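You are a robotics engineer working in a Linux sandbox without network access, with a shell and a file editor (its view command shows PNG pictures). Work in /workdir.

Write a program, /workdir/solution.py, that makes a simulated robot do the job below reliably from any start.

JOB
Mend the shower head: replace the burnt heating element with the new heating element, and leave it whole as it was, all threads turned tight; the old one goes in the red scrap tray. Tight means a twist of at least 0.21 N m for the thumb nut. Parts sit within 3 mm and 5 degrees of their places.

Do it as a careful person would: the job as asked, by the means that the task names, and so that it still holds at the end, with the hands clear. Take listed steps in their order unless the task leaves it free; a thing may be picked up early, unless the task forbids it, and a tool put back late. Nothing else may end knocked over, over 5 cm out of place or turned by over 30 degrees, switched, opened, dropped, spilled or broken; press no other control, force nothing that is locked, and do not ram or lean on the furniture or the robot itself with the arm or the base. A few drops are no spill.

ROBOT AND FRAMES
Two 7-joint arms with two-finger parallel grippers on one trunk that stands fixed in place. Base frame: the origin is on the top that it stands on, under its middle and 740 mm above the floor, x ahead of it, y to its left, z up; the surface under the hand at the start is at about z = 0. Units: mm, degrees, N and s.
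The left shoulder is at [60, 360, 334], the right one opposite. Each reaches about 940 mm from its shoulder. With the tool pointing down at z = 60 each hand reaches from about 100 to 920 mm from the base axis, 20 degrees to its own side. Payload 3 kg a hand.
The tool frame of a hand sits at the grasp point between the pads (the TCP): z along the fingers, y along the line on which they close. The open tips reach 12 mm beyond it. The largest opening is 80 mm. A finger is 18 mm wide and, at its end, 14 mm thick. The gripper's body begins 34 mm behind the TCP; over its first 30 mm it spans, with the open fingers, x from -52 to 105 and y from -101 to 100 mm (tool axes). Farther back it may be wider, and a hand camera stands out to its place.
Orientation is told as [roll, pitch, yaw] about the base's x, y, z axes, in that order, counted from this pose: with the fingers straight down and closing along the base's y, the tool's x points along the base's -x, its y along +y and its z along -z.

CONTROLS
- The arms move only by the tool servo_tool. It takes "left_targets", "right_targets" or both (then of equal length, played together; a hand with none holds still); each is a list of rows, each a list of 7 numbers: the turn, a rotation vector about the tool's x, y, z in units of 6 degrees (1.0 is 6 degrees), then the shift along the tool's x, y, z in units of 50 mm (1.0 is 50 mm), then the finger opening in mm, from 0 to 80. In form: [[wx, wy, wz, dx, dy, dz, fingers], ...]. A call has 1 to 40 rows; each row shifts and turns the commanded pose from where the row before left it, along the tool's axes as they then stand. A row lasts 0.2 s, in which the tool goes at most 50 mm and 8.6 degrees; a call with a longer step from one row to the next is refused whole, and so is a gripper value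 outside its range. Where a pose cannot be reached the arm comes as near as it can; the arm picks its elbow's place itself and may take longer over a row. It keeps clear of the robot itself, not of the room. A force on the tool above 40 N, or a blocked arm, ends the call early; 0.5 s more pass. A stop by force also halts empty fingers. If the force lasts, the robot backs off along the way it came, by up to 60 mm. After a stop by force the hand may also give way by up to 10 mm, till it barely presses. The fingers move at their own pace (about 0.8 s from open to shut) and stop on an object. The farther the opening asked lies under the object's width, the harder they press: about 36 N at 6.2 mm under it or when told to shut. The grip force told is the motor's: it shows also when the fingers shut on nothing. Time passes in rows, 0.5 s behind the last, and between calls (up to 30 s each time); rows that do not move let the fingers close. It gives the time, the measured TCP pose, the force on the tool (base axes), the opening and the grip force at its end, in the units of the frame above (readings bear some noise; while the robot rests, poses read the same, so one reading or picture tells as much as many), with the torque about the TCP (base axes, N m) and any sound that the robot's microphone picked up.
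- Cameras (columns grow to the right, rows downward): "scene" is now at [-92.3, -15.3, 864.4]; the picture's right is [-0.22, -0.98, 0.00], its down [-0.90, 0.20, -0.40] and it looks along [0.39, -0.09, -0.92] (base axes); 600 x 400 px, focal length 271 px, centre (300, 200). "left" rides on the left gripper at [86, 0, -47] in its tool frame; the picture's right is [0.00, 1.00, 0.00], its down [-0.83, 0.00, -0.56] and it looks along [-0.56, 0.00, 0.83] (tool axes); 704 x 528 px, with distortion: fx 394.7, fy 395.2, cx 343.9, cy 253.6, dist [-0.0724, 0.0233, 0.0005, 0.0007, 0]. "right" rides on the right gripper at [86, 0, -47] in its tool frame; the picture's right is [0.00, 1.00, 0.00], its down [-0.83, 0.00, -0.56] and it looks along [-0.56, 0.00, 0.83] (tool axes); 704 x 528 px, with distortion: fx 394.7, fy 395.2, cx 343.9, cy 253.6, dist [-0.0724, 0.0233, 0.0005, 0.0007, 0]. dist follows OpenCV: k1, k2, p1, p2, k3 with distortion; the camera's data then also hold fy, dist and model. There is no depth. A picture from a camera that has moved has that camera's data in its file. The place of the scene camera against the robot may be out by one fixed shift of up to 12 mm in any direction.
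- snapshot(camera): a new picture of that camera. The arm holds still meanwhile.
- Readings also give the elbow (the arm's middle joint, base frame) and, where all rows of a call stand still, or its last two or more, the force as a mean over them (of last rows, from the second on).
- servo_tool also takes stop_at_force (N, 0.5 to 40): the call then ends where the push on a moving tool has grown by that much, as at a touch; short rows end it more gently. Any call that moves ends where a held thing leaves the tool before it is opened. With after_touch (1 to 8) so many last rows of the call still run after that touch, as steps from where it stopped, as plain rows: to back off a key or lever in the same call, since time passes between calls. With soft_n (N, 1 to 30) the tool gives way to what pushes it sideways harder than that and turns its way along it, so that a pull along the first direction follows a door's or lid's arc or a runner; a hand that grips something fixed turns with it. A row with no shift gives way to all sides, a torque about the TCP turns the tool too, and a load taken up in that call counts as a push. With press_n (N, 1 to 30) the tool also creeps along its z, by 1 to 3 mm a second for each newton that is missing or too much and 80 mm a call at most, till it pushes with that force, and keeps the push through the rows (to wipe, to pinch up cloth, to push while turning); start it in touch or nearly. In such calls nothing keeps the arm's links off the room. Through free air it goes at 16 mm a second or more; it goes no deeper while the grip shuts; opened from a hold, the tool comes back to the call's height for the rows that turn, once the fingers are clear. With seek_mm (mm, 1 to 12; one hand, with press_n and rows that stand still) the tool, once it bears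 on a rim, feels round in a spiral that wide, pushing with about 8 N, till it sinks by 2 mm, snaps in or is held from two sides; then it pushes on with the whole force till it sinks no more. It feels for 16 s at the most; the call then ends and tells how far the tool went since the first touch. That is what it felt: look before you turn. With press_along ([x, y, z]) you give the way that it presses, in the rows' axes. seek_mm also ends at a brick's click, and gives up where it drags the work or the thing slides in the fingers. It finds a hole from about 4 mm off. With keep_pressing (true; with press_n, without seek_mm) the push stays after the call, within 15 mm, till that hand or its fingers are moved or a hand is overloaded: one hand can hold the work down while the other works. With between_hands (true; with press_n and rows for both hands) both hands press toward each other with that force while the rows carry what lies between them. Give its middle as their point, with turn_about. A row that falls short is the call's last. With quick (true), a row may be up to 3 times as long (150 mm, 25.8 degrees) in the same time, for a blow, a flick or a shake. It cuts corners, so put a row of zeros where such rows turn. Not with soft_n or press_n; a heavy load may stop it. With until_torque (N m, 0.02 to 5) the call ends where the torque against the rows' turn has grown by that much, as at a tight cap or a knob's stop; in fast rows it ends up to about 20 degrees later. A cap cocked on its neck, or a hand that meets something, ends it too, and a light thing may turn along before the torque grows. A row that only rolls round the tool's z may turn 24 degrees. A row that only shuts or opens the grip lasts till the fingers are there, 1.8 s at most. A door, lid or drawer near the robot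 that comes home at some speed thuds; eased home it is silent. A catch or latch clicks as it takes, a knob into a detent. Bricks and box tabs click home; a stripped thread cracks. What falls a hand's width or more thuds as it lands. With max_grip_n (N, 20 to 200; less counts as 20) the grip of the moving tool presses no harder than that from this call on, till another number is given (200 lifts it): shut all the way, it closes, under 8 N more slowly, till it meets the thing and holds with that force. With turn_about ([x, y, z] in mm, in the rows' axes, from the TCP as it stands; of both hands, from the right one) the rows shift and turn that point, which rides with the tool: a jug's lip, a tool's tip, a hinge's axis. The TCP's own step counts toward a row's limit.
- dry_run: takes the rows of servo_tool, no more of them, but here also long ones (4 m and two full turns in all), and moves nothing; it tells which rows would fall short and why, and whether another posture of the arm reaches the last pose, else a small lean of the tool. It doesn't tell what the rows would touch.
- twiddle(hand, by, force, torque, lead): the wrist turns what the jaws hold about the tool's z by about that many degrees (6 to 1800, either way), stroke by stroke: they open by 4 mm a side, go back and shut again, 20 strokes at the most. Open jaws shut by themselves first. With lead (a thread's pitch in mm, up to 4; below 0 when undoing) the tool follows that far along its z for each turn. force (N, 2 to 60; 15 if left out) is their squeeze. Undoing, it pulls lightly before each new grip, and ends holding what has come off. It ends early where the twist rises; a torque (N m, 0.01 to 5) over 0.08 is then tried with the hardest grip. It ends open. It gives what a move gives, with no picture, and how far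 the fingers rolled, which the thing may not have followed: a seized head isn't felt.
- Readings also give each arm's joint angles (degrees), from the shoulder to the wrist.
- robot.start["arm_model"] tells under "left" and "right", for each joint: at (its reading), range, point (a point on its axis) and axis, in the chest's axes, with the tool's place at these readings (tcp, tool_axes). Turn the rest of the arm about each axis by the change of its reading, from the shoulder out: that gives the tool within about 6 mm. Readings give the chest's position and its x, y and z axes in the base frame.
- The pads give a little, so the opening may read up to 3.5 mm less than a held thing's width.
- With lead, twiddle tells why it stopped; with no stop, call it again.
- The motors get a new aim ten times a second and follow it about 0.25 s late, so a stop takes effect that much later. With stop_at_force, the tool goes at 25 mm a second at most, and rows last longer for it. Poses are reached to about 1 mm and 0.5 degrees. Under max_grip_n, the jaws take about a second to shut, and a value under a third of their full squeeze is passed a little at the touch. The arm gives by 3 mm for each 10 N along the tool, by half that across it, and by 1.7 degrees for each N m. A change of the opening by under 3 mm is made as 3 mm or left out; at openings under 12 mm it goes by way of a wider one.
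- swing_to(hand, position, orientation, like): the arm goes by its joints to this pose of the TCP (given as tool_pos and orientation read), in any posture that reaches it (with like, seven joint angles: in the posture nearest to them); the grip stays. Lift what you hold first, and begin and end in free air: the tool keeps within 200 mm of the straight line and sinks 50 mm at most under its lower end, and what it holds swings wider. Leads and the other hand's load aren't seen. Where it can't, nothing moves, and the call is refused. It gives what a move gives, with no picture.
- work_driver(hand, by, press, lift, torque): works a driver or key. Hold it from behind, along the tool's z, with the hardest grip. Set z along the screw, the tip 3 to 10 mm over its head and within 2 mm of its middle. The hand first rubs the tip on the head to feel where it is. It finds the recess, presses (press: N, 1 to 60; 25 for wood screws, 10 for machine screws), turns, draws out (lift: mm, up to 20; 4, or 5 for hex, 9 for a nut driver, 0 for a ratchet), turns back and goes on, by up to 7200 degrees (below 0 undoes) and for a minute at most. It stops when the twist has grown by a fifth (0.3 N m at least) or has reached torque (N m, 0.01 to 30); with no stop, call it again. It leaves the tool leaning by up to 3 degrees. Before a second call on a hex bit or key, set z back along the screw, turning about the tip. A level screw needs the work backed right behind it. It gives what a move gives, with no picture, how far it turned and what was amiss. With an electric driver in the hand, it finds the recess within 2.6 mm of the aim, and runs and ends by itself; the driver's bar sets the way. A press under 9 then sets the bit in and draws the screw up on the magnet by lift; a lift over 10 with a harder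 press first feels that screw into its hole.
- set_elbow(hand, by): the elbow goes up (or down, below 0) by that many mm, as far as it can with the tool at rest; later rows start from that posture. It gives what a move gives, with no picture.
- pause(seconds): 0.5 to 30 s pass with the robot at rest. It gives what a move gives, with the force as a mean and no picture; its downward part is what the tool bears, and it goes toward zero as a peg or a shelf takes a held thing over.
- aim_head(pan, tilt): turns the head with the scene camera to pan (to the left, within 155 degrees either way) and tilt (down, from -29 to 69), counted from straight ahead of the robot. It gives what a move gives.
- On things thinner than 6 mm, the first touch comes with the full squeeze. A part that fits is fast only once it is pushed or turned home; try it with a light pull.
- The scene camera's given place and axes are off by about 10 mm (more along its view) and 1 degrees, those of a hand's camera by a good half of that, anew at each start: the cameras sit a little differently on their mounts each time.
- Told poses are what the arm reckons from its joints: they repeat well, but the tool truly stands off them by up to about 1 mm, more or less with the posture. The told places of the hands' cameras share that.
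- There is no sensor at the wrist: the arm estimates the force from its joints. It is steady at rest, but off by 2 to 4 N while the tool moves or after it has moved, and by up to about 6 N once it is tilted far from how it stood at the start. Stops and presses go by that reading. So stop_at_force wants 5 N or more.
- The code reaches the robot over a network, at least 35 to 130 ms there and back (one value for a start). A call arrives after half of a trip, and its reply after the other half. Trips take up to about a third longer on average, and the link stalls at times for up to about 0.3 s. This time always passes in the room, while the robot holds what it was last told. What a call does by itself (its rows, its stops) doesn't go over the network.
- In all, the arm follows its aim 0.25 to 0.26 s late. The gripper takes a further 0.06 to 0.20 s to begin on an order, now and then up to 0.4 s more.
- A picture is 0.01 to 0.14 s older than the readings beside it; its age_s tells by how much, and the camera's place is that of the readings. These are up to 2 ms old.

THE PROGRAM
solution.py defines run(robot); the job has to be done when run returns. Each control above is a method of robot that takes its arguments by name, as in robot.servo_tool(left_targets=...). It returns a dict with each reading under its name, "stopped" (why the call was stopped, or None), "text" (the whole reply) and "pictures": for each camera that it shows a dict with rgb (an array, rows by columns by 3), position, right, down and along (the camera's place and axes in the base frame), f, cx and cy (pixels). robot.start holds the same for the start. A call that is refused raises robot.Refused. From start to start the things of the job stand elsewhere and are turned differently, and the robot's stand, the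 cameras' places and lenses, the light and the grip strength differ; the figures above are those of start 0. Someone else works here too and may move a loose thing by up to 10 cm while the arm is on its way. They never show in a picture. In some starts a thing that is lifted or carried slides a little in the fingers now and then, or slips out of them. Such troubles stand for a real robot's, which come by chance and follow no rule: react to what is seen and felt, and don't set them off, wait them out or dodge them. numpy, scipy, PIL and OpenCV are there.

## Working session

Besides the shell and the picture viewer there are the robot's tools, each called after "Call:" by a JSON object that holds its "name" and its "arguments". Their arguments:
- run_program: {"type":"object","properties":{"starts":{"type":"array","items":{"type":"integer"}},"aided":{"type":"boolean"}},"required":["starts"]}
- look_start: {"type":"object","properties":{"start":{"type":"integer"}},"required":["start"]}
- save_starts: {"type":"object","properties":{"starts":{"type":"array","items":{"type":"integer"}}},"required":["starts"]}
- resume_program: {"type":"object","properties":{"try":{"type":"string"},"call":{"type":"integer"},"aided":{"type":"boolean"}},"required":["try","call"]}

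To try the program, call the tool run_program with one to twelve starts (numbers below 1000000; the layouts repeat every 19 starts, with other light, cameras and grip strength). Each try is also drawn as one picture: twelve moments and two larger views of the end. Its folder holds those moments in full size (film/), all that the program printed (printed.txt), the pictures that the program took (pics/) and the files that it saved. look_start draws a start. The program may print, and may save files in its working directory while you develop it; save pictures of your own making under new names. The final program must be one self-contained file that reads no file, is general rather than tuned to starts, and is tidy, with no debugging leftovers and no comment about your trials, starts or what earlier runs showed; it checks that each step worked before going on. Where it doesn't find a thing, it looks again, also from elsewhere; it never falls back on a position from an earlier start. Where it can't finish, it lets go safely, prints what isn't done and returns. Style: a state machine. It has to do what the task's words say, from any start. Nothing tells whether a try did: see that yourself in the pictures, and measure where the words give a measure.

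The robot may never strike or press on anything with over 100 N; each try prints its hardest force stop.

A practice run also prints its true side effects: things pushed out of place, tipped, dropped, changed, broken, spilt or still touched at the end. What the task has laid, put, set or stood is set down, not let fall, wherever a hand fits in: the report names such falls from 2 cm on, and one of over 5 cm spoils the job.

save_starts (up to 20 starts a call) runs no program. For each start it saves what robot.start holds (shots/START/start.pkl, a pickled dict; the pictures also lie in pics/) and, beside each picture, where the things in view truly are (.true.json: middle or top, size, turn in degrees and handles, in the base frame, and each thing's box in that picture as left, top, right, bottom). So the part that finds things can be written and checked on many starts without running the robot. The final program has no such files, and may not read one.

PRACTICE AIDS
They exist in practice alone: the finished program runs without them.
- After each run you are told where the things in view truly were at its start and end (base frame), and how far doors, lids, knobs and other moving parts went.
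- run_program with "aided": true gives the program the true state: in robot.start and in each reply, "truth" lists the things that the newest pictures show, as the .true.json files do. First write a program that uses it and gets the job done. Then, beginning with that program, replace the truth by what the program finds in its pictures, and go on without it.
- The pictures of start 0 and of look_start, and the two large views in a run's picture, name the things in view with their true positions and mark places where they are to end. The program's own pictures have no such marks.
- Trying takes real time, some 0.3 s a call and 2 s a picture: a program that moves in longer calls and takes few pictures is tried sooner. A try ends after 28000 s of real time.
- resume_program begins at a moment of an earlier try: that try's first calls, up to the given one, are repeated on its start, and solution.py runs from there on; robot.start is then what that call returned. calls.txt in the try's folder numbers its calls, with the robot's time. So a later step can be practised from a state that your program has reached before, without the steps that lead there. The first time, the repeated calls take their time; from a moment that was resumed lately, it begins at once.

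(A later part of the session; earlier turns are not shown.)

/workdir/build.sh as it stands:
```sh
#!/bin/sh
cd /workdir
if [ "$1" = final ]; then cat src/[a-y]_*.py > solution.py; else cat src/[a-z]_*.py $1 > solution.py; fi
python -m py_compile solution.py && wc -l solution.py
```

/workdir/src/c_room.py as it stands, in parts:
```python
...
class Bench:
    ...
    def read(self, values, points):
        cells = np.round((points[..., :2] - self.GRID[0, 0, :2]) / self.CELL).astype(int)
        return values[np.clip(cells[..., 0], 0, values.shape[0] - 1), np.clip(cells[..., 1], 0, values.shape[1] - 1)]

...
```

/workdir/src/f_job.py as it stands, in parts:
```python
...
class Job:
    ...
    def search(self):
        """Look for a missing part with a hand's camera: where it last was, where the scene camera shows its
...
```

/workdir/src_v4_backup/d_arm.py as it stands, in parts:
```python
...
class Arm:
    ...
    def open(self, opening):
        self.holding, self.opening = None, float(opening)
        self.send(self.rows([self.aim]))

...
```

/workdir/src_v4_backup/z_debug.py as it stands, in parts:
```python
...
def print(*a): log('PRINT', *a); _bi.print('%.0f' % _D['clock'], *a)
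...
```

```bash
cd /workdir; cat src/z_debug.py | head -110; grep -h -i "ring" runs/096_*/printed.txt | head -60
```

```text
# ------------------------------------------------------------------ DEBUG (not part of the final file)
import pickle as _pk, builtins as _bi, traceback as _tb, io as _io, zlib as _zl, base64 as _b64, time as _tm
np.set_printoptions(suppress=True, linewidth=200, precision=1)
_LOG = open('log.txt', 'w')
_D = dict(clock=0.0, n=0, calls=0, truth={}, job=None, rd={}, saved={}, resume=None)
_PARTS = {p.name: p for p in (CAP, NUT, SPRAY, FILTER, RING, CHAMBER, CORE, BURNT, ELEMENT)}
def log(*a): _bi.print('%6.1f #%d' % (_D['clock'], _D['calls']), *a, file=_LOG, flush=True)
def print(*a): log('PRINT', *a); _bi.print('%.0f' % _D['clock'], *a)
class _Spy:
    def __init__(s, robot): s._r = robot; s.start = robot.start; s.Refused = robot.Refused
    def __getattr__(s, name):
        def call(**k):
            _D['calls'] += 1
            try: rep = getattr(s._r, name)(**k)
            except s.Refused as e: log('REFUSED', name, str(e)[:200]); raise
            _D['clock'] = rep.get('clock', _D['clock'])
            extra = ' / '.join(l for l in rep['text'].split('\n') if not l.startswith(('left_', 'right_', 'clock', 'chest', 'head pan')) and 'joints allow' not in l and 'stops so far' not in l and 'as much as was asked' not in l)[:160]
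            if name == 'servo_tool':
                h = 'left' if 'left_targets' in k else 'right'; _D['rd'] = {a: b for a, b in rep.items() if a not in ('pictures', 'text', 'truth')}
                opts = {a: b for a, b in k.items() if 'targets' not in a and a != 'press_along'}
                log('   ', h[0], len(k[h + '_targets']), opts or '', 'p', rep[h + '_tool_pos'], 'o', rep[h + '_orientation'], 'F', rep[h + '_wrist_force'], 'Tz', rep[h + '_ft_torque'][2], 'gap', rep[h + '_finger_gap'], extra)
            elif name == 'swing_to':
                h = k['hand']; log('    swing', h[0], rep[h + '_tool_pos'], rep[h + '_joint angles'], extra)
            elif name == 'dry_run':
                if 'every row is in reach' not in rep['text']: log('    dry', list(k)[0][0], extra)
            elif name == 'snapshot':
                _D['n'] += 1; cam = k['camera']; job = _D['job']
                t = rep.get('truth') or []
                if isinstance(t, dict): t = t.get('things', t)
                _D['truth'] = {x['name']: x for x in t}
                mount = job.scene_mount if cam == 'scene' else job.arms[cam == 'right'].mount
                pic = dict(rep['pictures'][cam]); pic['rgb'] = cv2.imencode('.png', np.asarray(pic['rgb']))[1]
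                name_ = 'my%03d_%s_%s_%s' % (_D['n'], cam, _D.get('state'), job.move.part.name.replace(' ', '-') if job.move else '')
                _pk.dump(dict(pic=pic, truth=t, rd=_D['rd'], mount=np.array(mount), heads=[a.head for a in job.arms]), open(name_ + '.pkl', 'wb'))
                log('    snap', name_)
            return rep
        return call
def _true(part):
    t = _D['truth'].get({ELEMENT: 'heating element', CORE: 'heating chamber'}.get(part, part.name))
    return t and 'TRUE %s foot %s tilt %s' % (t['centre'], t['foot_top_z'][0], t['tilt'])
class _P(_pk.Pickler):
    def persistent_id(s, o):
        if isinstance(o, Part): return ('part', o.name)
        if isinstance(o, _Spy): return ('robot',)
        if isinstance(o, Enum): return ('enum', type(o).__name__, o.name)
        if isinstance(o, type) and globals().get(o.__name__) is o and o.__module__ == __name__: return ('cls', o.__name__)
        if isinstance(o, Bench): return ('bench',)
        if isinstance(o, dict) and 'text' in o: return ('reply', {a: b for a, b in o.items() if a not in ('pictures', 'truth', 'text')})
def _save(job, name):
    b = _io.BytesIO(); _P(b, 4).dump(job)
    with open('states.pk', 'ab') as f:
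        if job.world and _D.get('bench') is not job.world.bench:
            _D['bench'] = job.world.bench; _pk.dump(('bench', 0, _zl.compress(_pk.dumps(job.world.bench.__dict__))), f)
        _pk.dump((name, _D['calls'], b.getvalue()), f)
def _load(robot, blob):
    name, calls, data, bench = _pk.loads(_b64.b64decode(blob))
    class U(_pk.Unpickler):
        def persistent_load(s, i):
            if i[0] == 'part': return _PARTS[i[1]]
            if i[0] == 'robot': return robot
            if i[0] == 'enum': return globals()[i[1]][i[2]]
            if i[0] == 'cls': return globals()[i[1]]
            if i[0] == 'reply': return dict(i[1], text='')
            b = Bench.__new__(Bench); b.__dict__.update(_pk.loads(_zl.decompress(bench))); return b
    _D['calls'] = calls
    return U(_io.BytesIO(data)).load(), State[name.upper()]
def _state(name):
    f = getattr(Job, name)
    def g(self):
        if _D['resume']:
            s, _D['resume'] = _D['resume'], None
            return s
        _D['state'] = name; _D['job'] = self; log(name.upper(), self.move.part.name if self.move else '')
        _save(self, name); t0 = _tm.process_time()
        nxt = f(self)
        if name == 'choose' and nxt is State.APPROACH:
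            m = self.move; log('  move', m.part.name, m.goal.name, m.arm.side, m.grasp.at, m.arm.polar(m.grasp)[4:], '->', m.release.at, m.arm.polar(m.release)[4:], 'cost %d cpu %.1f' % (m.cost, _tm.process_time() - t0))
        if name == 'calibrate': log('  cal', self.rough_head, [(a.mount.round(2).tolist(), a.head) for a in self.arms])
        return nxt
    setattr(Job, name, g)
for _s in State:
    if _s is not State.END: _state(_s.name.lower())
def _spy(name, fmt):
    f = globals()[name]
    def g(*a, **k):
        out = f(*a, **k); log('  ', name, fmt(a, out)); return out
    globals()[name] = g

_best = best_of
def best_of(sightings, *a):
    S = list(sightings); part = S and max(S, key=lambda s: s.score).part; shown = []
    for s in sorted(S, key=lambda s: -s.score):
        if len(shown) < 2 and all(math.dist(s.pose.at, o.pose.at) > 3 for o in shown): shown.append(s)
    log('   best', part and part.name[-12:], ' | '.join('%s lean %.0f %.2f' % (s.pose(s.part.middle), s.pose.lean, s.score) for s in shown), part and _true(part))
    return _best(S, *a)
_BLOB = None
def run(robot):
    try:
        if _BLOB:
            job, _D['resume'] = _load(_Spy(robot), _BLOB); job.run()
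        else: Job(_Spy(robot)).run()
    except Exception: print(_tb.format_exc()[-900:])
548 heating chamber with its seal ring: it is not where it was put
798 The seal ring has been moved.
```

```bash
cd /workdir; python - <<'E'
import glob,re,os,numpy as np
# ring offset at CHECK_RING: seen ring middle against the tool position in the row before
rows=[]
for d in sorted(glob.glob('runs/0[6-9]*')):
    f=os.path.join(d,'log.txt')
    if not os.path.exists(f): continue
    L=open(f).read().split('\n')
    for i,l in enumerate(L):
        if 'CHECK_RING' in l:
            p=None
            for k in range(i,max(0,i-8),-1):
                m=re.search(r' p \[([^\]]*)\]',L[k])
                if m: p=np.array(eval('['+m.group(1)+']'));break
            b=None
            for k in range(i,i+6):
                m=re.search(r'best .*?\[([^\]]*)\]',L[k])
                if m: b=np.array([float(x) for x in m.group(1).split()]);break
            if p is None or b is None: continue
            # outcome
            out=[x for x in L[i:i+60] if 'PRINT' in x][:1]
            rows.append((np.hypot(*(b-p)[:2]),d,out))
rows.sort()
print(len(rows)); print(np.round([r[0] for r in rows],1))
for r in rows[-14:]: print(round(r[0],2),r[1],r[2])
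E
```

```text
93
[0.2 0.2 0.2 0.3 0.3 0.3 0.3 0.3 0.3 0.4 0.4 0.4 0.4 0.4 0.5 0.5 0.5 0.5
 0.5 0.5 0.5 0.5 0.5 0.6 0.6 0.6 0.7 0.7 0.7 0.7 0.7 0.7 0.7 0.7 0.7 0.8
 0.8 0.8 0.8 0.8 0.8 0.8 0.9 0.9 0.9 0.9 0.9 0.9 1.  1.  1.  1.  1.  1.
 1.1 1.1 1.1 1.1 1.1 1.2 1.2 1.2 1.2 1.2 1.3 1.3 1.3 1.3 1.3 1.3 1.3 1.3
 1.4 1.4 1.5 1.5 1.5 1.6 1.7 1.7 1.7 1.7 1.8 2.1 2.1 2.2 2.2 2.7 3.2 3.4
 3.5 3.8 8.5]
1.7 runs/091_start154 []
1.72 runs/086_start146 []
1.73 runs/073_start104 []
1.78 runs/091_start164 [' 624.6 #313 PRINT spray head: the fingers shut to 0 mm']
2.06 runs/070_start89 []
2.14 runs/073_start97 []
2.24 runs/086_start142 [' 474.5 #253 PRINT heating chamber with its seal ring: the ring has shifted']
2.25 runs/091_start158 []
2.67 runs/068_start78 [' 509.0 #272 PRINT heating chamber with its seal ring: the ring has shifted']
3.16 runs/070_start91 [' 490.1 #268 PRINT heating chamber with its seal ring: the ring has shifted']
3.41 runs/070_start98 [' 480.0 #250 PRINT heating chamber with its seal ring: the ring has shifted']
3.5 runs/073_start105 [' 480.9 #237 PRINT heating chamber with its seal ring: the ring has shifted']
3.81 runs/068_start79 [' 480.3 #264 PRINT heating chamber with its seal ring: the ring has shifted']
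8.46 runs/070_start97 [' 499.0 #252 PRINT heating chamber with its seal ring: the ring has shifted']
```

```bash
cd /workdir; ./build.sh final; awk 'length>120' solution.py; grep -n -i "debug\|pickle\|open(" solution.py | head; cp solution.py dev/final_v4.py; python -m pyflakes solution.py 2>/dev/null
```

```text
1706 solution.py
610:    def is_open(self, point):
832:    def open(self, opening):
1056:        return self.bench.is_open(spot) and not taken
1530:        arm.open(NUT.width + 12)
1637:            arm.open(self.move.grip.opening)
1639:            arm.open(0)
1650:        arm.open(move.grip.opening)
1684:            arm.open(self.move.grip.opening)
```

Call:
{"name": "run_program", "arguments": {"starts": [194,195,196,197,198,199,200,201,202,203,204,205]}}

```text
start 194: the program ran to its end; ended at 886 s after 561 calls; force stops 0; side effects: none; picture: runs/097_start194/film.png
truly, at the start (base frame, mm): heating element middle [170.0, 170.0, 21.0], turned 4.0 degrees; spray head middle [270.0, 40.0, 120.0], turned -90.0 degrees; thumb nut middle [270.0, 40.0, 158.0], turned -90.0 degrees; end cap middle [270.0, 40.0, 175.0], turned -90.0 degrees; scrap top [320.0, -260.0, 4.0], turned -90.0 degrees; putty tin middle [640.0, -480.0, 146.0], turned -90.0 degrees; shower leaflet middle [596.0, 24.0, 133.0], turned -79.0 degrees; washer tin middle [640.0, 500.0, 159.0], turned -90.0 degrees
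truly, at the end (base frame, mm): spray head middle [271.0, 40.0, 120.0], turned -97.0 degrees; thumb nut middle [270.0, 40.0, 158.0], turned 91.0 degrees; end cap middle [270.0, 40.0, 175.0], turned -99.0 degrees; burnt heating element middle [312.0, -260.0, 25.0], turned -134.0 degrees; scrap top [320.0, -260.0, 4.0], turned -90.0 degrees
spray head: the fingers shut to 0 mm
The shower head is mended, and the burnt element lies in the scrap tray.

start 195: the program ran to its end; ended at 1133 s after 619 calls; force stops 0; side effects: none; picture: runs/097_start195/film.png
truly, at the start (base frame, mm): heating element middle [302.0, 185.0, 21.0], turned -169.0 degrees; spray head middle [220.0, 40.0, 120.0], turned -90.0 degrees; thumb nut middle [220.0, 40.0, 158.0], turned -90.0 degrees; end cap middle [220.0, 40.0, 175.0], turned -90.0 degrees; scrap top [270.0, -260.0, 4.0], turned -90.0 degrees; putty tin middle [590.0, -480.0, 146.0], turned -90.0 degrees; washer tin middle [590.0, 500.0, 159.0], turned -90.0 degrees; shower leaflet middle [537.0, 51.0, 133.0], turned -92.0 degrees
truly, at the end (base frame, mm): filter screen middle [220.0, 40.0, 126.0], turned -86.0 degrees; spray head middle [219.0, 40.0, 120.0], turned -81.0 degrees; thumb nut middle [220.0, 40.0, 158.0], turned 62.0 degrees; end cap middle [220.0, 40.0, 175.0], turned -118.0 degrees; burnt heating element middle [265.0, -258.0, 25.0], turned -131.0 degrees; scrap top [270.0, -260.0, 4.0], turned -90.0 degrees
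thumb nut: it slipped out of the fingers
thumb nut: it does not take its place on the rod
The shower head is mended, and the burnt element lies in the scrap tray.

start 196: the program ran to its end; ended at 793 s after 415 calls; force stops 1, the hardest at 40 N; side effects: none; picture: runs/097_start196/film.png
truly, at the start (base frame, mm): heating element middle [250.0, -211.0, 21.0], turned -38.0 degrees; spray head middle [270.0, -110.0, 120.0], turned -90.0 degrees; thumb nut middle [270.0, -110.0, 158.0], turned -90.0 degrees; end cap middle [270.0, -110.0, 175.0], turned -90.0 degrees; scrap top [320.0, -410.0, 4.0], turned -90.0 degrees; shower leaflet middle [585.0, -109.0, 133.0], turned -83.0 degrees; putty tin middle [640.0, -630.0, 146.0], turned -90.0 degrees; red scrap tray middle [320.0, -410.0, 14.0], turned -90.0 degrees; washer tin middle [640.0, 350.0, 159.0], turned -90.0 degrees
truly, at the end (base frame, mm): spray head middle [271.0, -110.0, 120.0], turned -89.0 degrees; thumb nut middle [270.0, -110.0, 158.0], turned 16.0 degrees; end cap middle [270.0, -110.0, 175.0], turned -91.0 degrees; burnt heating element middle [309.0, -402.0, 25.0], turned -149.0 degrees; scrap top [320.0, -410.0, 4.0], turned -90.0 degrees
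The shower head is mended, and the burnt element lies in the scrap tray.

start 197: the program ran to its end; ended at 759 s after 447 calls; force stops 0; side effects: none; picture: runs/097_start197/film.png
truly, at the start (base frame, mm): heating element middle [84.0, 168.0, 21.0], turned 29.0 degrees; spray head middle [270.0, 90.0, 120.0], turned -90.0 degrees; thumb nut middle [270.0, 90.0, 158.0], turned -90.0 degrees; end cap middle [270.0, 90.0, 175.0], turned -90.0 degrees; scrap top [320.0, -210.0, 4.0], turned -90.0 degrees; shower leaflet middle [543.0, 102.0, 133.0], turned -97.0 degrees; washer tin middle [640.0, 550.0, 159.0], turned -90.0 degrees; putty tin middle [640.0, -430.0, 146.0], turned -90.0 degrees
truly, at the end (base frame, mm): filter screen middle [270.0, 90.0, 126.0], turned -90.0 degrees; spray head middle [270.0, 91.0, 120.0], turned -92.0 degrees; thumb nut middle [270.0, 90.0, 158.0], turned -22.0 degrees; end cap middle [270.0, 90.0, 175.0], turned -101.0 degrees; burnt heating element middle [307.0, -205.0, 25.0], turned -120.0 degrees; scrap top [320.0, -210.0, 4.0], turned -90.0 degrees
The shower head is mended, and the burnt element lies in the scrap tray.

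start 198: the program ran to its end; ended at 773 s after 398 calls; force stops 0; side effects: none; picture: runs/097_start198/film.png
truly, at the start (base frame, mm): heating element middle [428.0, 202.0, 21.0], turned 119.0 degrees; spray head middle [270.0, -60.0, 120.0], turned -90.0 degrees; thumb nut middle [270.0, -60.0, 158.0], turned -90.0 degrees; end cap middle [270.0, -60.0, 175.0], turned -90.0 degrees; scrap top [320.0, -360.0, 4.0], turned -90.0 degrees; shower leaflet middle [573.0, -92.0, 133.0], turned -91.0 degrees; red scrap tray middle [320.0, -360.0, 14.0], turned -90.0 degrees; putty tin middle [640.0, -580.0, 146.0], turned -90.0 degrees; washer tin middle [640.0, 400.0, 159.0], turned -90.0 degrees
truly, at the end (base frame, mm): filter screen middle [269.0, -60.0, 126.0], turned -87.0 degrees; spray head middle [269.0, -59.0, 120.0], turned -91.0 degrees; thumb nut middle [270.0, -60.0, 158.0], turned -13.0 degrees; end cap middle [270.0, -60.0, 175.0], turned -90.0 degrees; burnt heating element middle [309.0, -358.0, 25.0], turned -145.0 degrees; scrap top [320.0, -360.0, 4.0], turned -90.0 degrees
The shower head is mended, and the burnt element lies in the scrap tray.

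start 199: the program ran to its end; ended at 830 s after 453 calls; force stops 0; side effects: none; picture: runs/097_start199/film.png
truly, at the start (base frame, mm): heating element middle [319.0, 299.0, 21.0], turned 25.0 degrees; spray head middle [220.0, 40.0, 120.0], turned -90.0 degrees; thumb nut middle [220.0, 40.0, 158.0], turned -90.0 degrees; end cap middle [220.0, 40.0, 175.0], turned -90.0 degrees; scrap top [270.0, -260.0, 4.0], turned -90.0 degrees; washer tin middle [590.0, 500.0, 159.0], turned -90.0 degrees; shower leaflet middle [529.0, 11.0, 133.0], turned -92.0 degrees; putty tin middle [590.0, -480.0, 146.0], turned -90.0 degrees
truly, at the end (base frame, mm): spray head middle [220.0, 40.0, 120.0], turned -87.0 degrees; thumb nut middle [220.0, 40.0, 158.0], turned -18.0 degrees; end cap middle [220.0, 40.0, 175.0], turned -129.0 degrees; burnt heating element middle [261.0, -254.0, 25.0], turned -129.0 degrees; scrap top [270.0, -260.0, 4.0], turned -90.0 degrees
end cap: the fingers shut to 0 mm
The shower head is mended, and the burnt element lies in the scrap tray.

start 200: the program ran to its end; ended at 828 s after 468 calls; force stops 0; side effects: none; picture: runs/097_start200/film.png
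truly, at the start (base frame, mm): heating element middle [333.0, 197.0, 21.0], turned -104.0 degrees; spray head middle [270.0, 40.0, 120.0], turned -90.0 degrees; thumb nut middle [270.0, 40.0, 158.0], turned -90.0 degrees; end cap middle [270.0, 40.0, 175.0], turned -90.0 degrees; scrap top [320.0, -260.0, 4.0], turned -90.0 degrees; washer tin middle [640.0, 500.0, 159.0], turned -90.0 degrees; putty tin middle [640.0, -480.0, 146.0], turned -90.0 degrees; shower leaflet middle [608.0, 37.0, 133.0], turned -84.0 degrees; grease tin middle [640.0, 630.0, 139.0], turned -90.0 degrees
truly, at the end (base frame, mm): spray head middle [270.0, 40.0, 120.0], turned -108.0 degrees; thumb nut middle [270.0, 40.0, 158.0], turned 87.0 degrees; end cap middle [270.0, 40.0, 175.0], turned -100.0 degrees; burnt heating element middle [315.0, -251.0, 25.0], turned -130.0 degrees; scrap top [320.0, -260.0, 4.0], turned -90.0 degrees
spray head: it slipped out of the fingers
spray head: the fingers shut to 0 mm
The shower head is mended, and the burnt element lies in the scrap tray.

start 201: the program ran to its end; ended at 864 s after 443 calls; force stops 0; side effects: none; picture: runs/097_start201/film.png
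truly, at the start (base frame, mm): heating element middle [84.0, 156.0, 21.0], turned -111.0 degrees; spray head middle [220.0, 140.0, 120.0], turned -90.0 degrees; thumb nut middle [220.0, 140.0, 158.0], turned -90.0 degrees; end cap middle [220.0, 140.0, 175.0], turned -90.0 degrees; scrap top [270.0, -160.0, 4.0], turned -90.0 degrees; washer tin middle [590.0, 600.0, 159.0], turned -90.0 degrees; shower leaflet middle [501.0, 130.0, 133.0], turned -97.0 degrees; grease tin middle [590.0, 730.0, 139.0], turned -90.0 degrees; putty tin middle [590.0, -380.0, 146.0], turned -90.0 degrees
truly, at the end (base frame, mm): spray head middle [220.0, 140.0, 120.0], turned -76.0 degrees; thumb nut middle [220.0, 140.0, 158.0], turned 21.0 degrees; end cap middle [220.0, 140.0, 175.0], turned -110.0 degrees; burnt heating element middle [261.0, -157.0, 25.0], turned -97.0 degrees; scrap top [270.0, -160.0, 4.0], turned -90.0 degrees; putty tin middle [590.0, -380.0, 146.0], turned -90.0 degrees
The shower head is mended, and the burnt element lies in the scrap tray.

start 202: the program ran to its end; ended at 855 s after 430 calls; force stops 0; side effects: none; picture: runs/097_start202/film.png
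truly, at the start (base frame, mm): heating element middle [96.0, 147.0, 21.0], turned -9.0 degrees; spray head middle [270.0, -210.0, 120.0], turned -90.0 degrees; thumb nut middle [270.0, -210.0, 158.0], turned -90.0 degrees; end cap middle [270.0, -210.0, 175.0], turned -90.0 degrees; scrap top [320.0, -510.0, 4.0], turned -90.0 degrees; shower leaflet middle [590.0, -189.0, 133.0], turned -100.0 degrees; red scrap tray middle [320.0, -510.0, 14.0], turned -90.0 degrees
truly, at the end (base frame, mm): spray head middle [269.0, -210.0, 120.0], turned -82.0 degrees; thumb nut middle [270.0, -210.0, 158.0], turned -2.0 degrees; end cap middle [270.0, -210.0, 175.0], turned -90.0 degrees; burnt heating element middle [311.0, -511.0, 25.0], turned -156.0 degrees; scrap top [320.0, -510.0, 4.0], turned -90.0 degrees
The shower head is mended, and the burnt element lies in the scrap tray.

start 203: the program ran to its end; ended at 764 s after 392 calls; force stops 0; side effects: none; picture: runs/097_start203/film.png
truly, at the start (base frame, mm): heating element middle [384.0, 290.0, 21.0], turned -13.0 degrees; spray head middle [270.0, -10.0, 120.0], turned -90.0 degrees; thumb nut middle [270.0, -10.0, 158.0], turned -90.0 degrees; end cap middle [270.0, -10.0, 175.0], turned -90.0 degrees; scrap top [320.0, -310.0, 4.0], turned -90.0 degrees; washer tin middle [640.0, 450.0, 159.0], turned -90.0 degrees; shower leaflet middle [560.0, -9.0, 133.0], turned -92.0 degrees; putty tin middle [640.0, -530.0, 146.0], turned -90.0 degrees; grease tin middle [640.0, 580.0, 139.0], turned -90.0 degrees
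truly, at the end (base frame, mm): heating chamber middle [271.0, -10.0, 86.0], turned -91.0 degrees; seal ring middle [271.0, -10.0, 113.0], turned -91.0 degrees; filter screen middle [271.0, -10.0, 126.0], turned -88.0 degrees; spray head middle [271.0, -10.0, 120.0], turned -91.0 degrees; thumb nut middle [270.0, -10.0, 158.0], turned 0.0 degrees; end cap middle [270.0, -10.0, 175.0], turned -100.0 degrees; burnt heating element middle [315.0, -305.0, 25.0], turned -137.0 degrees; scrap top [320.0, -310.0, 4.0], turned -90.0 degrees
The shower head is mended, and the burnt element lies in the scrap tray.

start 204: the program ran to its end; ended at 871 s after 488 calls; force stops 0; side effects: none; picture: runs/097_start204/film.png
truly, at the start (base frame, mm): heating element middle [144.0, -50.0, 21.0], turned 17.0 degrees; spray head middle [270.0, -10.0, 120.0], turned -90.0 degrees; thumb nut middle [270.0, -10.0, 158.0], turned -90.0 degrees; end cap middle [270.0, -10.0, 175.0], turned -90.0 degrees; scrap top [320.0, -310.0, 4.0], turned -90.0 degrees; shower leaflet middle [598.0, -4.0, 133.0], turned -93.0 degrees; putty tin middle [640.0, -530.0, 146.0], turned -90.0 degrees; washer tin middle [640.0, 450.0, 159.0], turned -90.0 degrees
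truly, at the end (base frame, mm): spray head middle [271.0, -10.0, 120.0], turned -92.0 degrees; thumb nut middle [270.0, -10.0, 158.0], turned 110.0 degrees; end cap middle [270.0, -10.0, 175.0], turned -75.0 degrees; burnt heating element middle [309.0, -303.0, 25.0], turned -137.0 degrees; scrap top [320.0, -310.0, 4.0], turned -90.0 degrees
new heating element: a pose is out of reach
The shower head is mended, and the burnt element lies in the scrap tray.

start 205: the program ran to its end; ended at 947 s after 487 calls; force stops 0; side effects: none; picture: runs/097_start205/film.png
truly, at the start (base frame, mm): heating element middle [137.0, 157.0, 21.0], turned -158.0 degrees; spray head middle [270.0, -110.0, 120.0], turned -90.0 degrees; thumb nut middle [270.0, -110.0, 158.0], turned -90.0 degrees; end cap middle [270.0, -110.0, 175.0], turned -90.0 degrees; scrap top [320.0, -410.0, 4.0], turned -90.0 degrees; shower leaflet middle [549.0, -91.0, 133.0], turned -93.0 degrees; putty tin middle [640.0, -630.0, 146.0], turned -90.0 degrees
truly, at the end (base frame, mm): spray head middle [270.0, -110.0, 120.0], turned -88.0 degrees; thumb nut middle [270.0, -110.0, 158.0], turned 2.0 degrees; end cap middle [270.0, -110.0, 175.0], turned -93.0 degrees; burnt heating element middle [312.0, -405.0, 25.0], turned -150.0 degrees; scrap top [320.0, -410.0, 4.0], turned -90.0 degrees
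heating chamber with its seal ring: it slipped out of the fingers
The shower head is mended, and the burnt element lies in the scrap tray.
```

```bash
cd /workdir; cat dev/inner.py; ls runs/097_start195 runs/097_start195/pics | head -80
```

```text
import sys; sys.path.insert(0,'/workdir/dev')
from lib import *
run=sys.argv[1]; heads=dict((int(a.split(':')[0]),[float(x) for x in a.split(':')[1].split(',')]) for a in sys.argv[2:])
rows=[]
for s,h in heads.items():
    names=sorted(os.path.basename(f)[:-4] for f in glob.glob('/workdir/runs/%s_start%d/pics/*.png'%(run,s)))
    got=[]
    for n,nx in zip(names,names[1:]):
        if 'scene' in n or 'scene' not in nx or int(n[:3])<60: continue
        v=ldp(run,s,n,M0[n.split('_')[1]])
        # tcp from the camera pose
        cam=Pose(np.array([86.,0,-47]),Rotation.from_matrix(np.array([[0,1,0],[-.83,0,-.56],[-.56,0,.83]]).T).as_matrix())
        tcp=(v.told@cam.inverse()).at
        if math.dist(tcp[:2],h)<10: got.append((n,v,tcp))
    print(s,[(n,int(t[2]-75)) for n,v,t in got])
    ims=[]
    for n,v,t in got[-7:]:
        c=v.pixels(np.array([*h,t[2]-75-8])); r=62*v.focal[0]/np.linalg.norm(np.array([*h,t[2]-83])-v.camera.at)
        if t[2]-75>160: r*=0.55
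        size=170; k=size/(2*r); A=np.array([[k,0,size/2-k*c[0]],[0,k,size/2-k*c[1]]])
        im=cv2.rotate(cv2.warpAffine(np.ascontiguousarray(v.rgb[:,:,::-1]),A,(size,size),flags=cv2.INTER_AREA),cv2.ROTATE_180)
        cv2.putText(im,'%d %s'%(s,n[:3]),(3,12),0,0.42,(255,255,0)); ims.append(im)
    while len(ims)<7: ims.append(np.zeros((170,170,3),np.uint8))
    rows+=ims
sheet(rows[:42],7,'a')
if len(rows)>42: sheet(rows[42:],7,'b')
runs/097_start195:
calls.txt
film
film.png
pics
printed.txt
solution.py

runs/097_start195/pics:
000_left.json
000_left.png
000_right.json
000_right.png
000_scene.json
000_scene.png
009_scene.json
009_scene.png
013_left.json
013_left.png
016_left.json
016_left.png
020_left.json
020_left.png
023_left.json
023_left.png
031_right.json
031_right.png
034_right.json
034_right.png
038_right.json
038_right.png
041_right.json
041_right.png
046_scene.json
046_scene.png
065_right.json
065_right.png
072_scene.json
072_scene.png
151_scene.json
151_scene.png
152_scene.json
152_scene.png
155_right.json
155_right.png
162_right.json
162_right.png
175_right.json
175_right.png
182_scene.json
182_scene.png
185_right.json
185_right.png
197_right.json
197_right.png
204_scene.json
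204_scene.png
220_right.json
220_right.png
226_scene.json
226_scene.png
241_left.json
241_left.png
247_scene.json
247_scene.png
262_left.json
262_left.png
268_scene.json
268_scene.png
283_right.json
283_right.png
289_scene.json
289_scene.png
292_left.json
292_left.png
305_left.json
305_left.png
311_scene.json
311_scene.png
314_left.json
```

```bash
cd /workdir; python dev/inner.py 097 194:270,40 195:220,40 196:270,-110 197:270,90 198:270,-60 199:220,40 200:270,40 201:220,140 202:270,-210 203:270,-10 204:270,-10 205:270,-110
```

```text
194 [('346_right', 97), ('372_left', 101), ('397_left', 138), ('439_left', 154), ('578_left', 168), ('605_left', 177)]
195 [('305_left', 97), ('328_left', 100), ('349_left', 137), ('373_right', 155), ('637_right', 167), ('662_right', 176)]
196 [('275_left', 100), ('298_right', 100), ('322_right', 137), ('344_left', 153), ('429_left', 168), ('456_left', 181)]
197 [('308_left', 98), ('335_left', 99), ('360_left', 137), ('384_right', 158), ('467_right', 167), ('489_right', 180)]
198 [('268_right', 96), ('294_right', 99), ('319_left', 139), ('344_right', 151), ('418_right', 167), ('439_right', 181)]
199 [('290_left', 100), ('315_left', 99), ('340_right', 137), ('365_left', 153), ('448_right', 167), ('494_left', 181)]
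200 [('258_left', 99), ('284_left', 100), ('309_left', 138), ('373_left', 153), ('485_left', 168), ('508_left', 180)]
201 [('303_left', 99), ('330_left', 100), ('351_left', 137), ('376_left', 154), ('460_right', 167), ('486_right', 176)]
202 [('297_right', 97), ('323_right', 98), ('347_right', 136), ('372_left', 153), ('446_left', 167), ('470_left', 181)]
203 [('268_left', 98), ('292_left', 100), ('314_right', 138), ('336_right', 152), ('411_right', 167), ('435_right', 180)]
204 [('351_right', 97), ('374_right', 98), ('394_left', 137), ('417_left', 153), ('502_left', 168), ('528_right', 177)]
205 [('362_right', 98), ('387_left', 99), ('411_left', 143), ('430_left', 158), ('504_left', 168), ('531_left', 178)]
```

View /workdir/view/a.png

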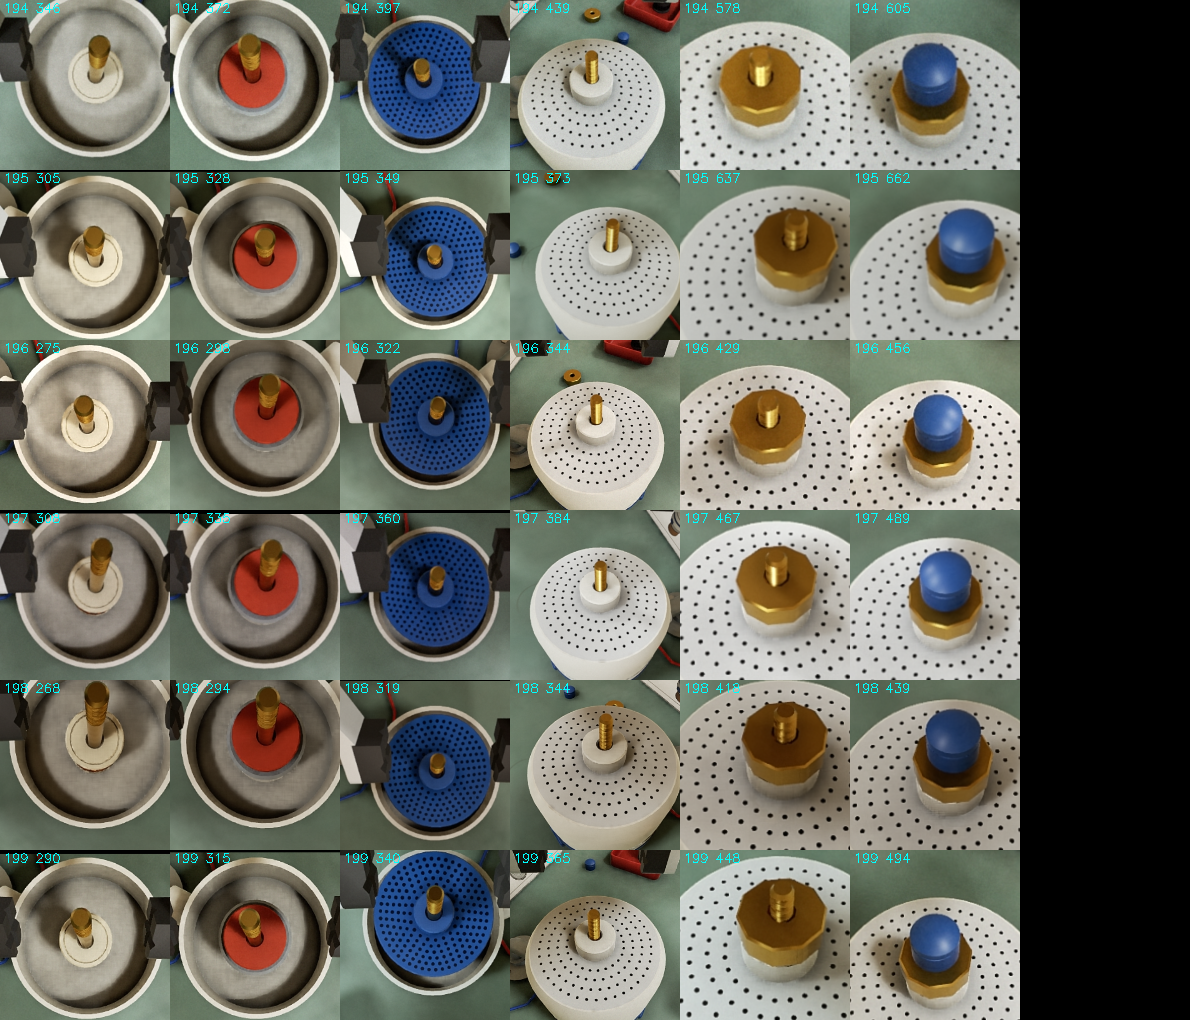

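View /workdir/view/b.png

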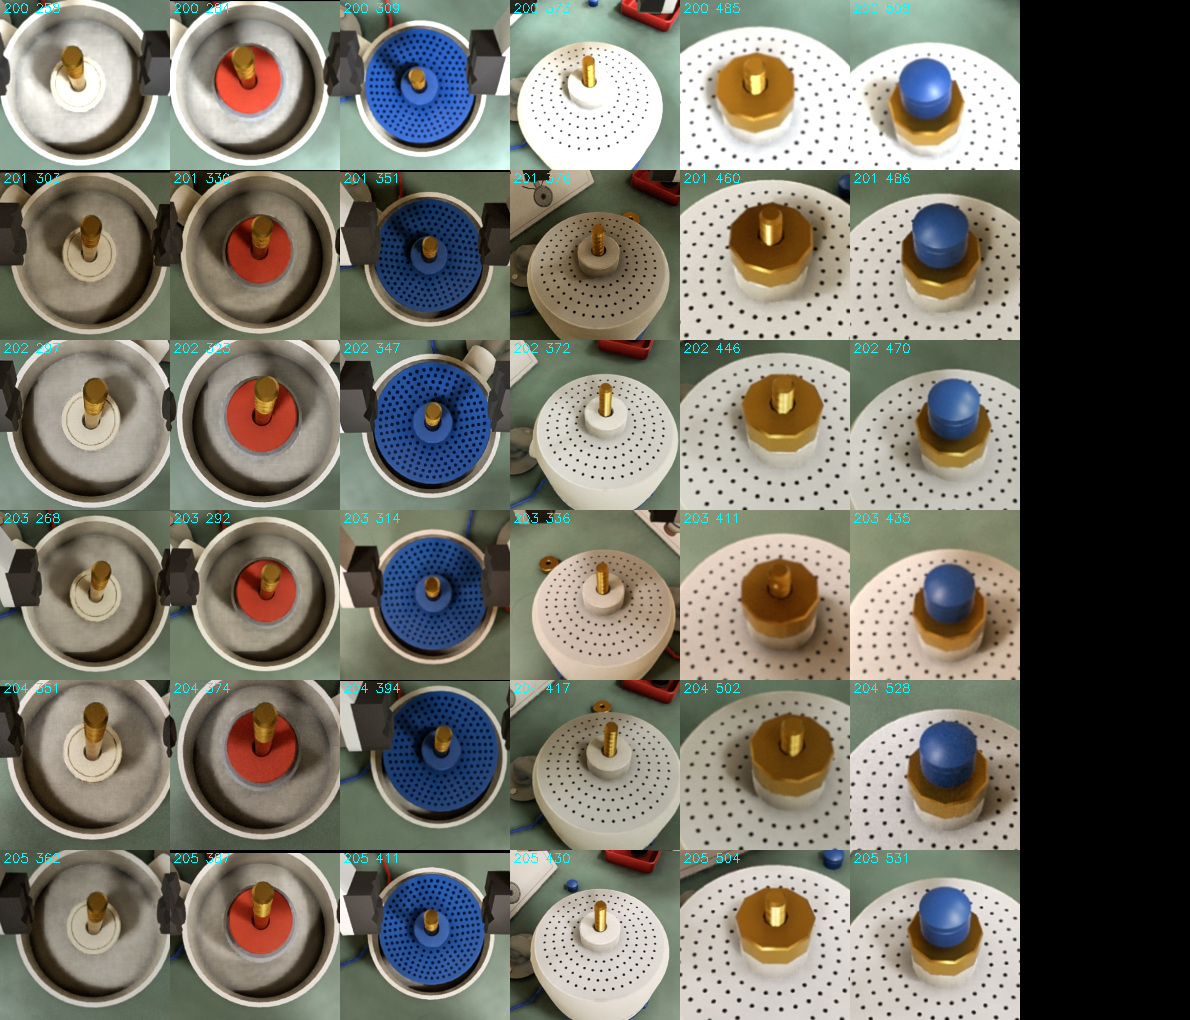

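```bash
cd /workdir; sed -n 1,3p runs/097_start196/calls.txt | cut -c1-300; grep -n -i "stopp\|force" runs/097_start196/calls.txt | grep -v stop_at_force | cut -c1-260 | head; echo; sed -n 395,425p runs/097_start196/calls.txt | cut -c1-220; cat dev/nut.py
```

```text
1 1.5 s aim_head
2 1.6 s dry_run
3 5.0 s servo_tool

395 755.2 s servo_tool
396 756.4 s servo_tool
397 758.2 s servo_tool
398 761.0 s servo_tool
399 764.0 s servo_tool
400 765.4 s servo_tool
401 768.4 s servo_tool
402 769.8 s servo_tool
403 772.5 s servo_tool
404 774.0 s servo_tool
405 777.8 s servo_tool
406 778.5 s servo_tool
407 783.3 s servo_tool
408 784.1 s servo_tool
409 785.3 s servo_tool
410 787.1 s servo_tool
411 787.1 s snapshot
412 788.1 s dry_run
413 792.3 s servo_tool
414 793.1 s swing_to
415 793.2 s snapshot
import glob,re,sys
for run in sys.argv[1:]:
  for d in sorted(glob.glob('/workdir/runs/%s_start*'%run),key=lambda d:int(d.split('start')[1])):
    L=open(d+'/log.txt').read().split('\n')
    I=[k for k,l in enumerate(L) if ' SCREW ' in l]
    if not I: continue
    i=I[-1]; j=[k for k,l in enumerate(L) if (' LET_GO' in l or 'BACK_OFF' in l) and k>i][0]
    S=[l for l in L[i+1:j] if ' Tz ' in l]; g=[k for k,l in enumerate(S) if 'max_grip_n' in l][-1]
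    tz=lambda l: float(l.split(' Tz ')[1].split()[0]); gap=lambda l: float(l.split(' gap ')[1].split()[0])
    strokes=''.join('s' if 'stopped' in l else '.' for l in S if 'until_torque' in l)
    print(d[-11:],strokes,'tightens',sum('max_grip_n' in l for l in S)-len(strokes),'z',S[-1].split(' p [')[1].split(']')[0].split(',')[2],'n',len(S)-g,' '.join('%.2f/%.1f'%(tz(l),gap(l)) for l in S[g:][-7:]))
```

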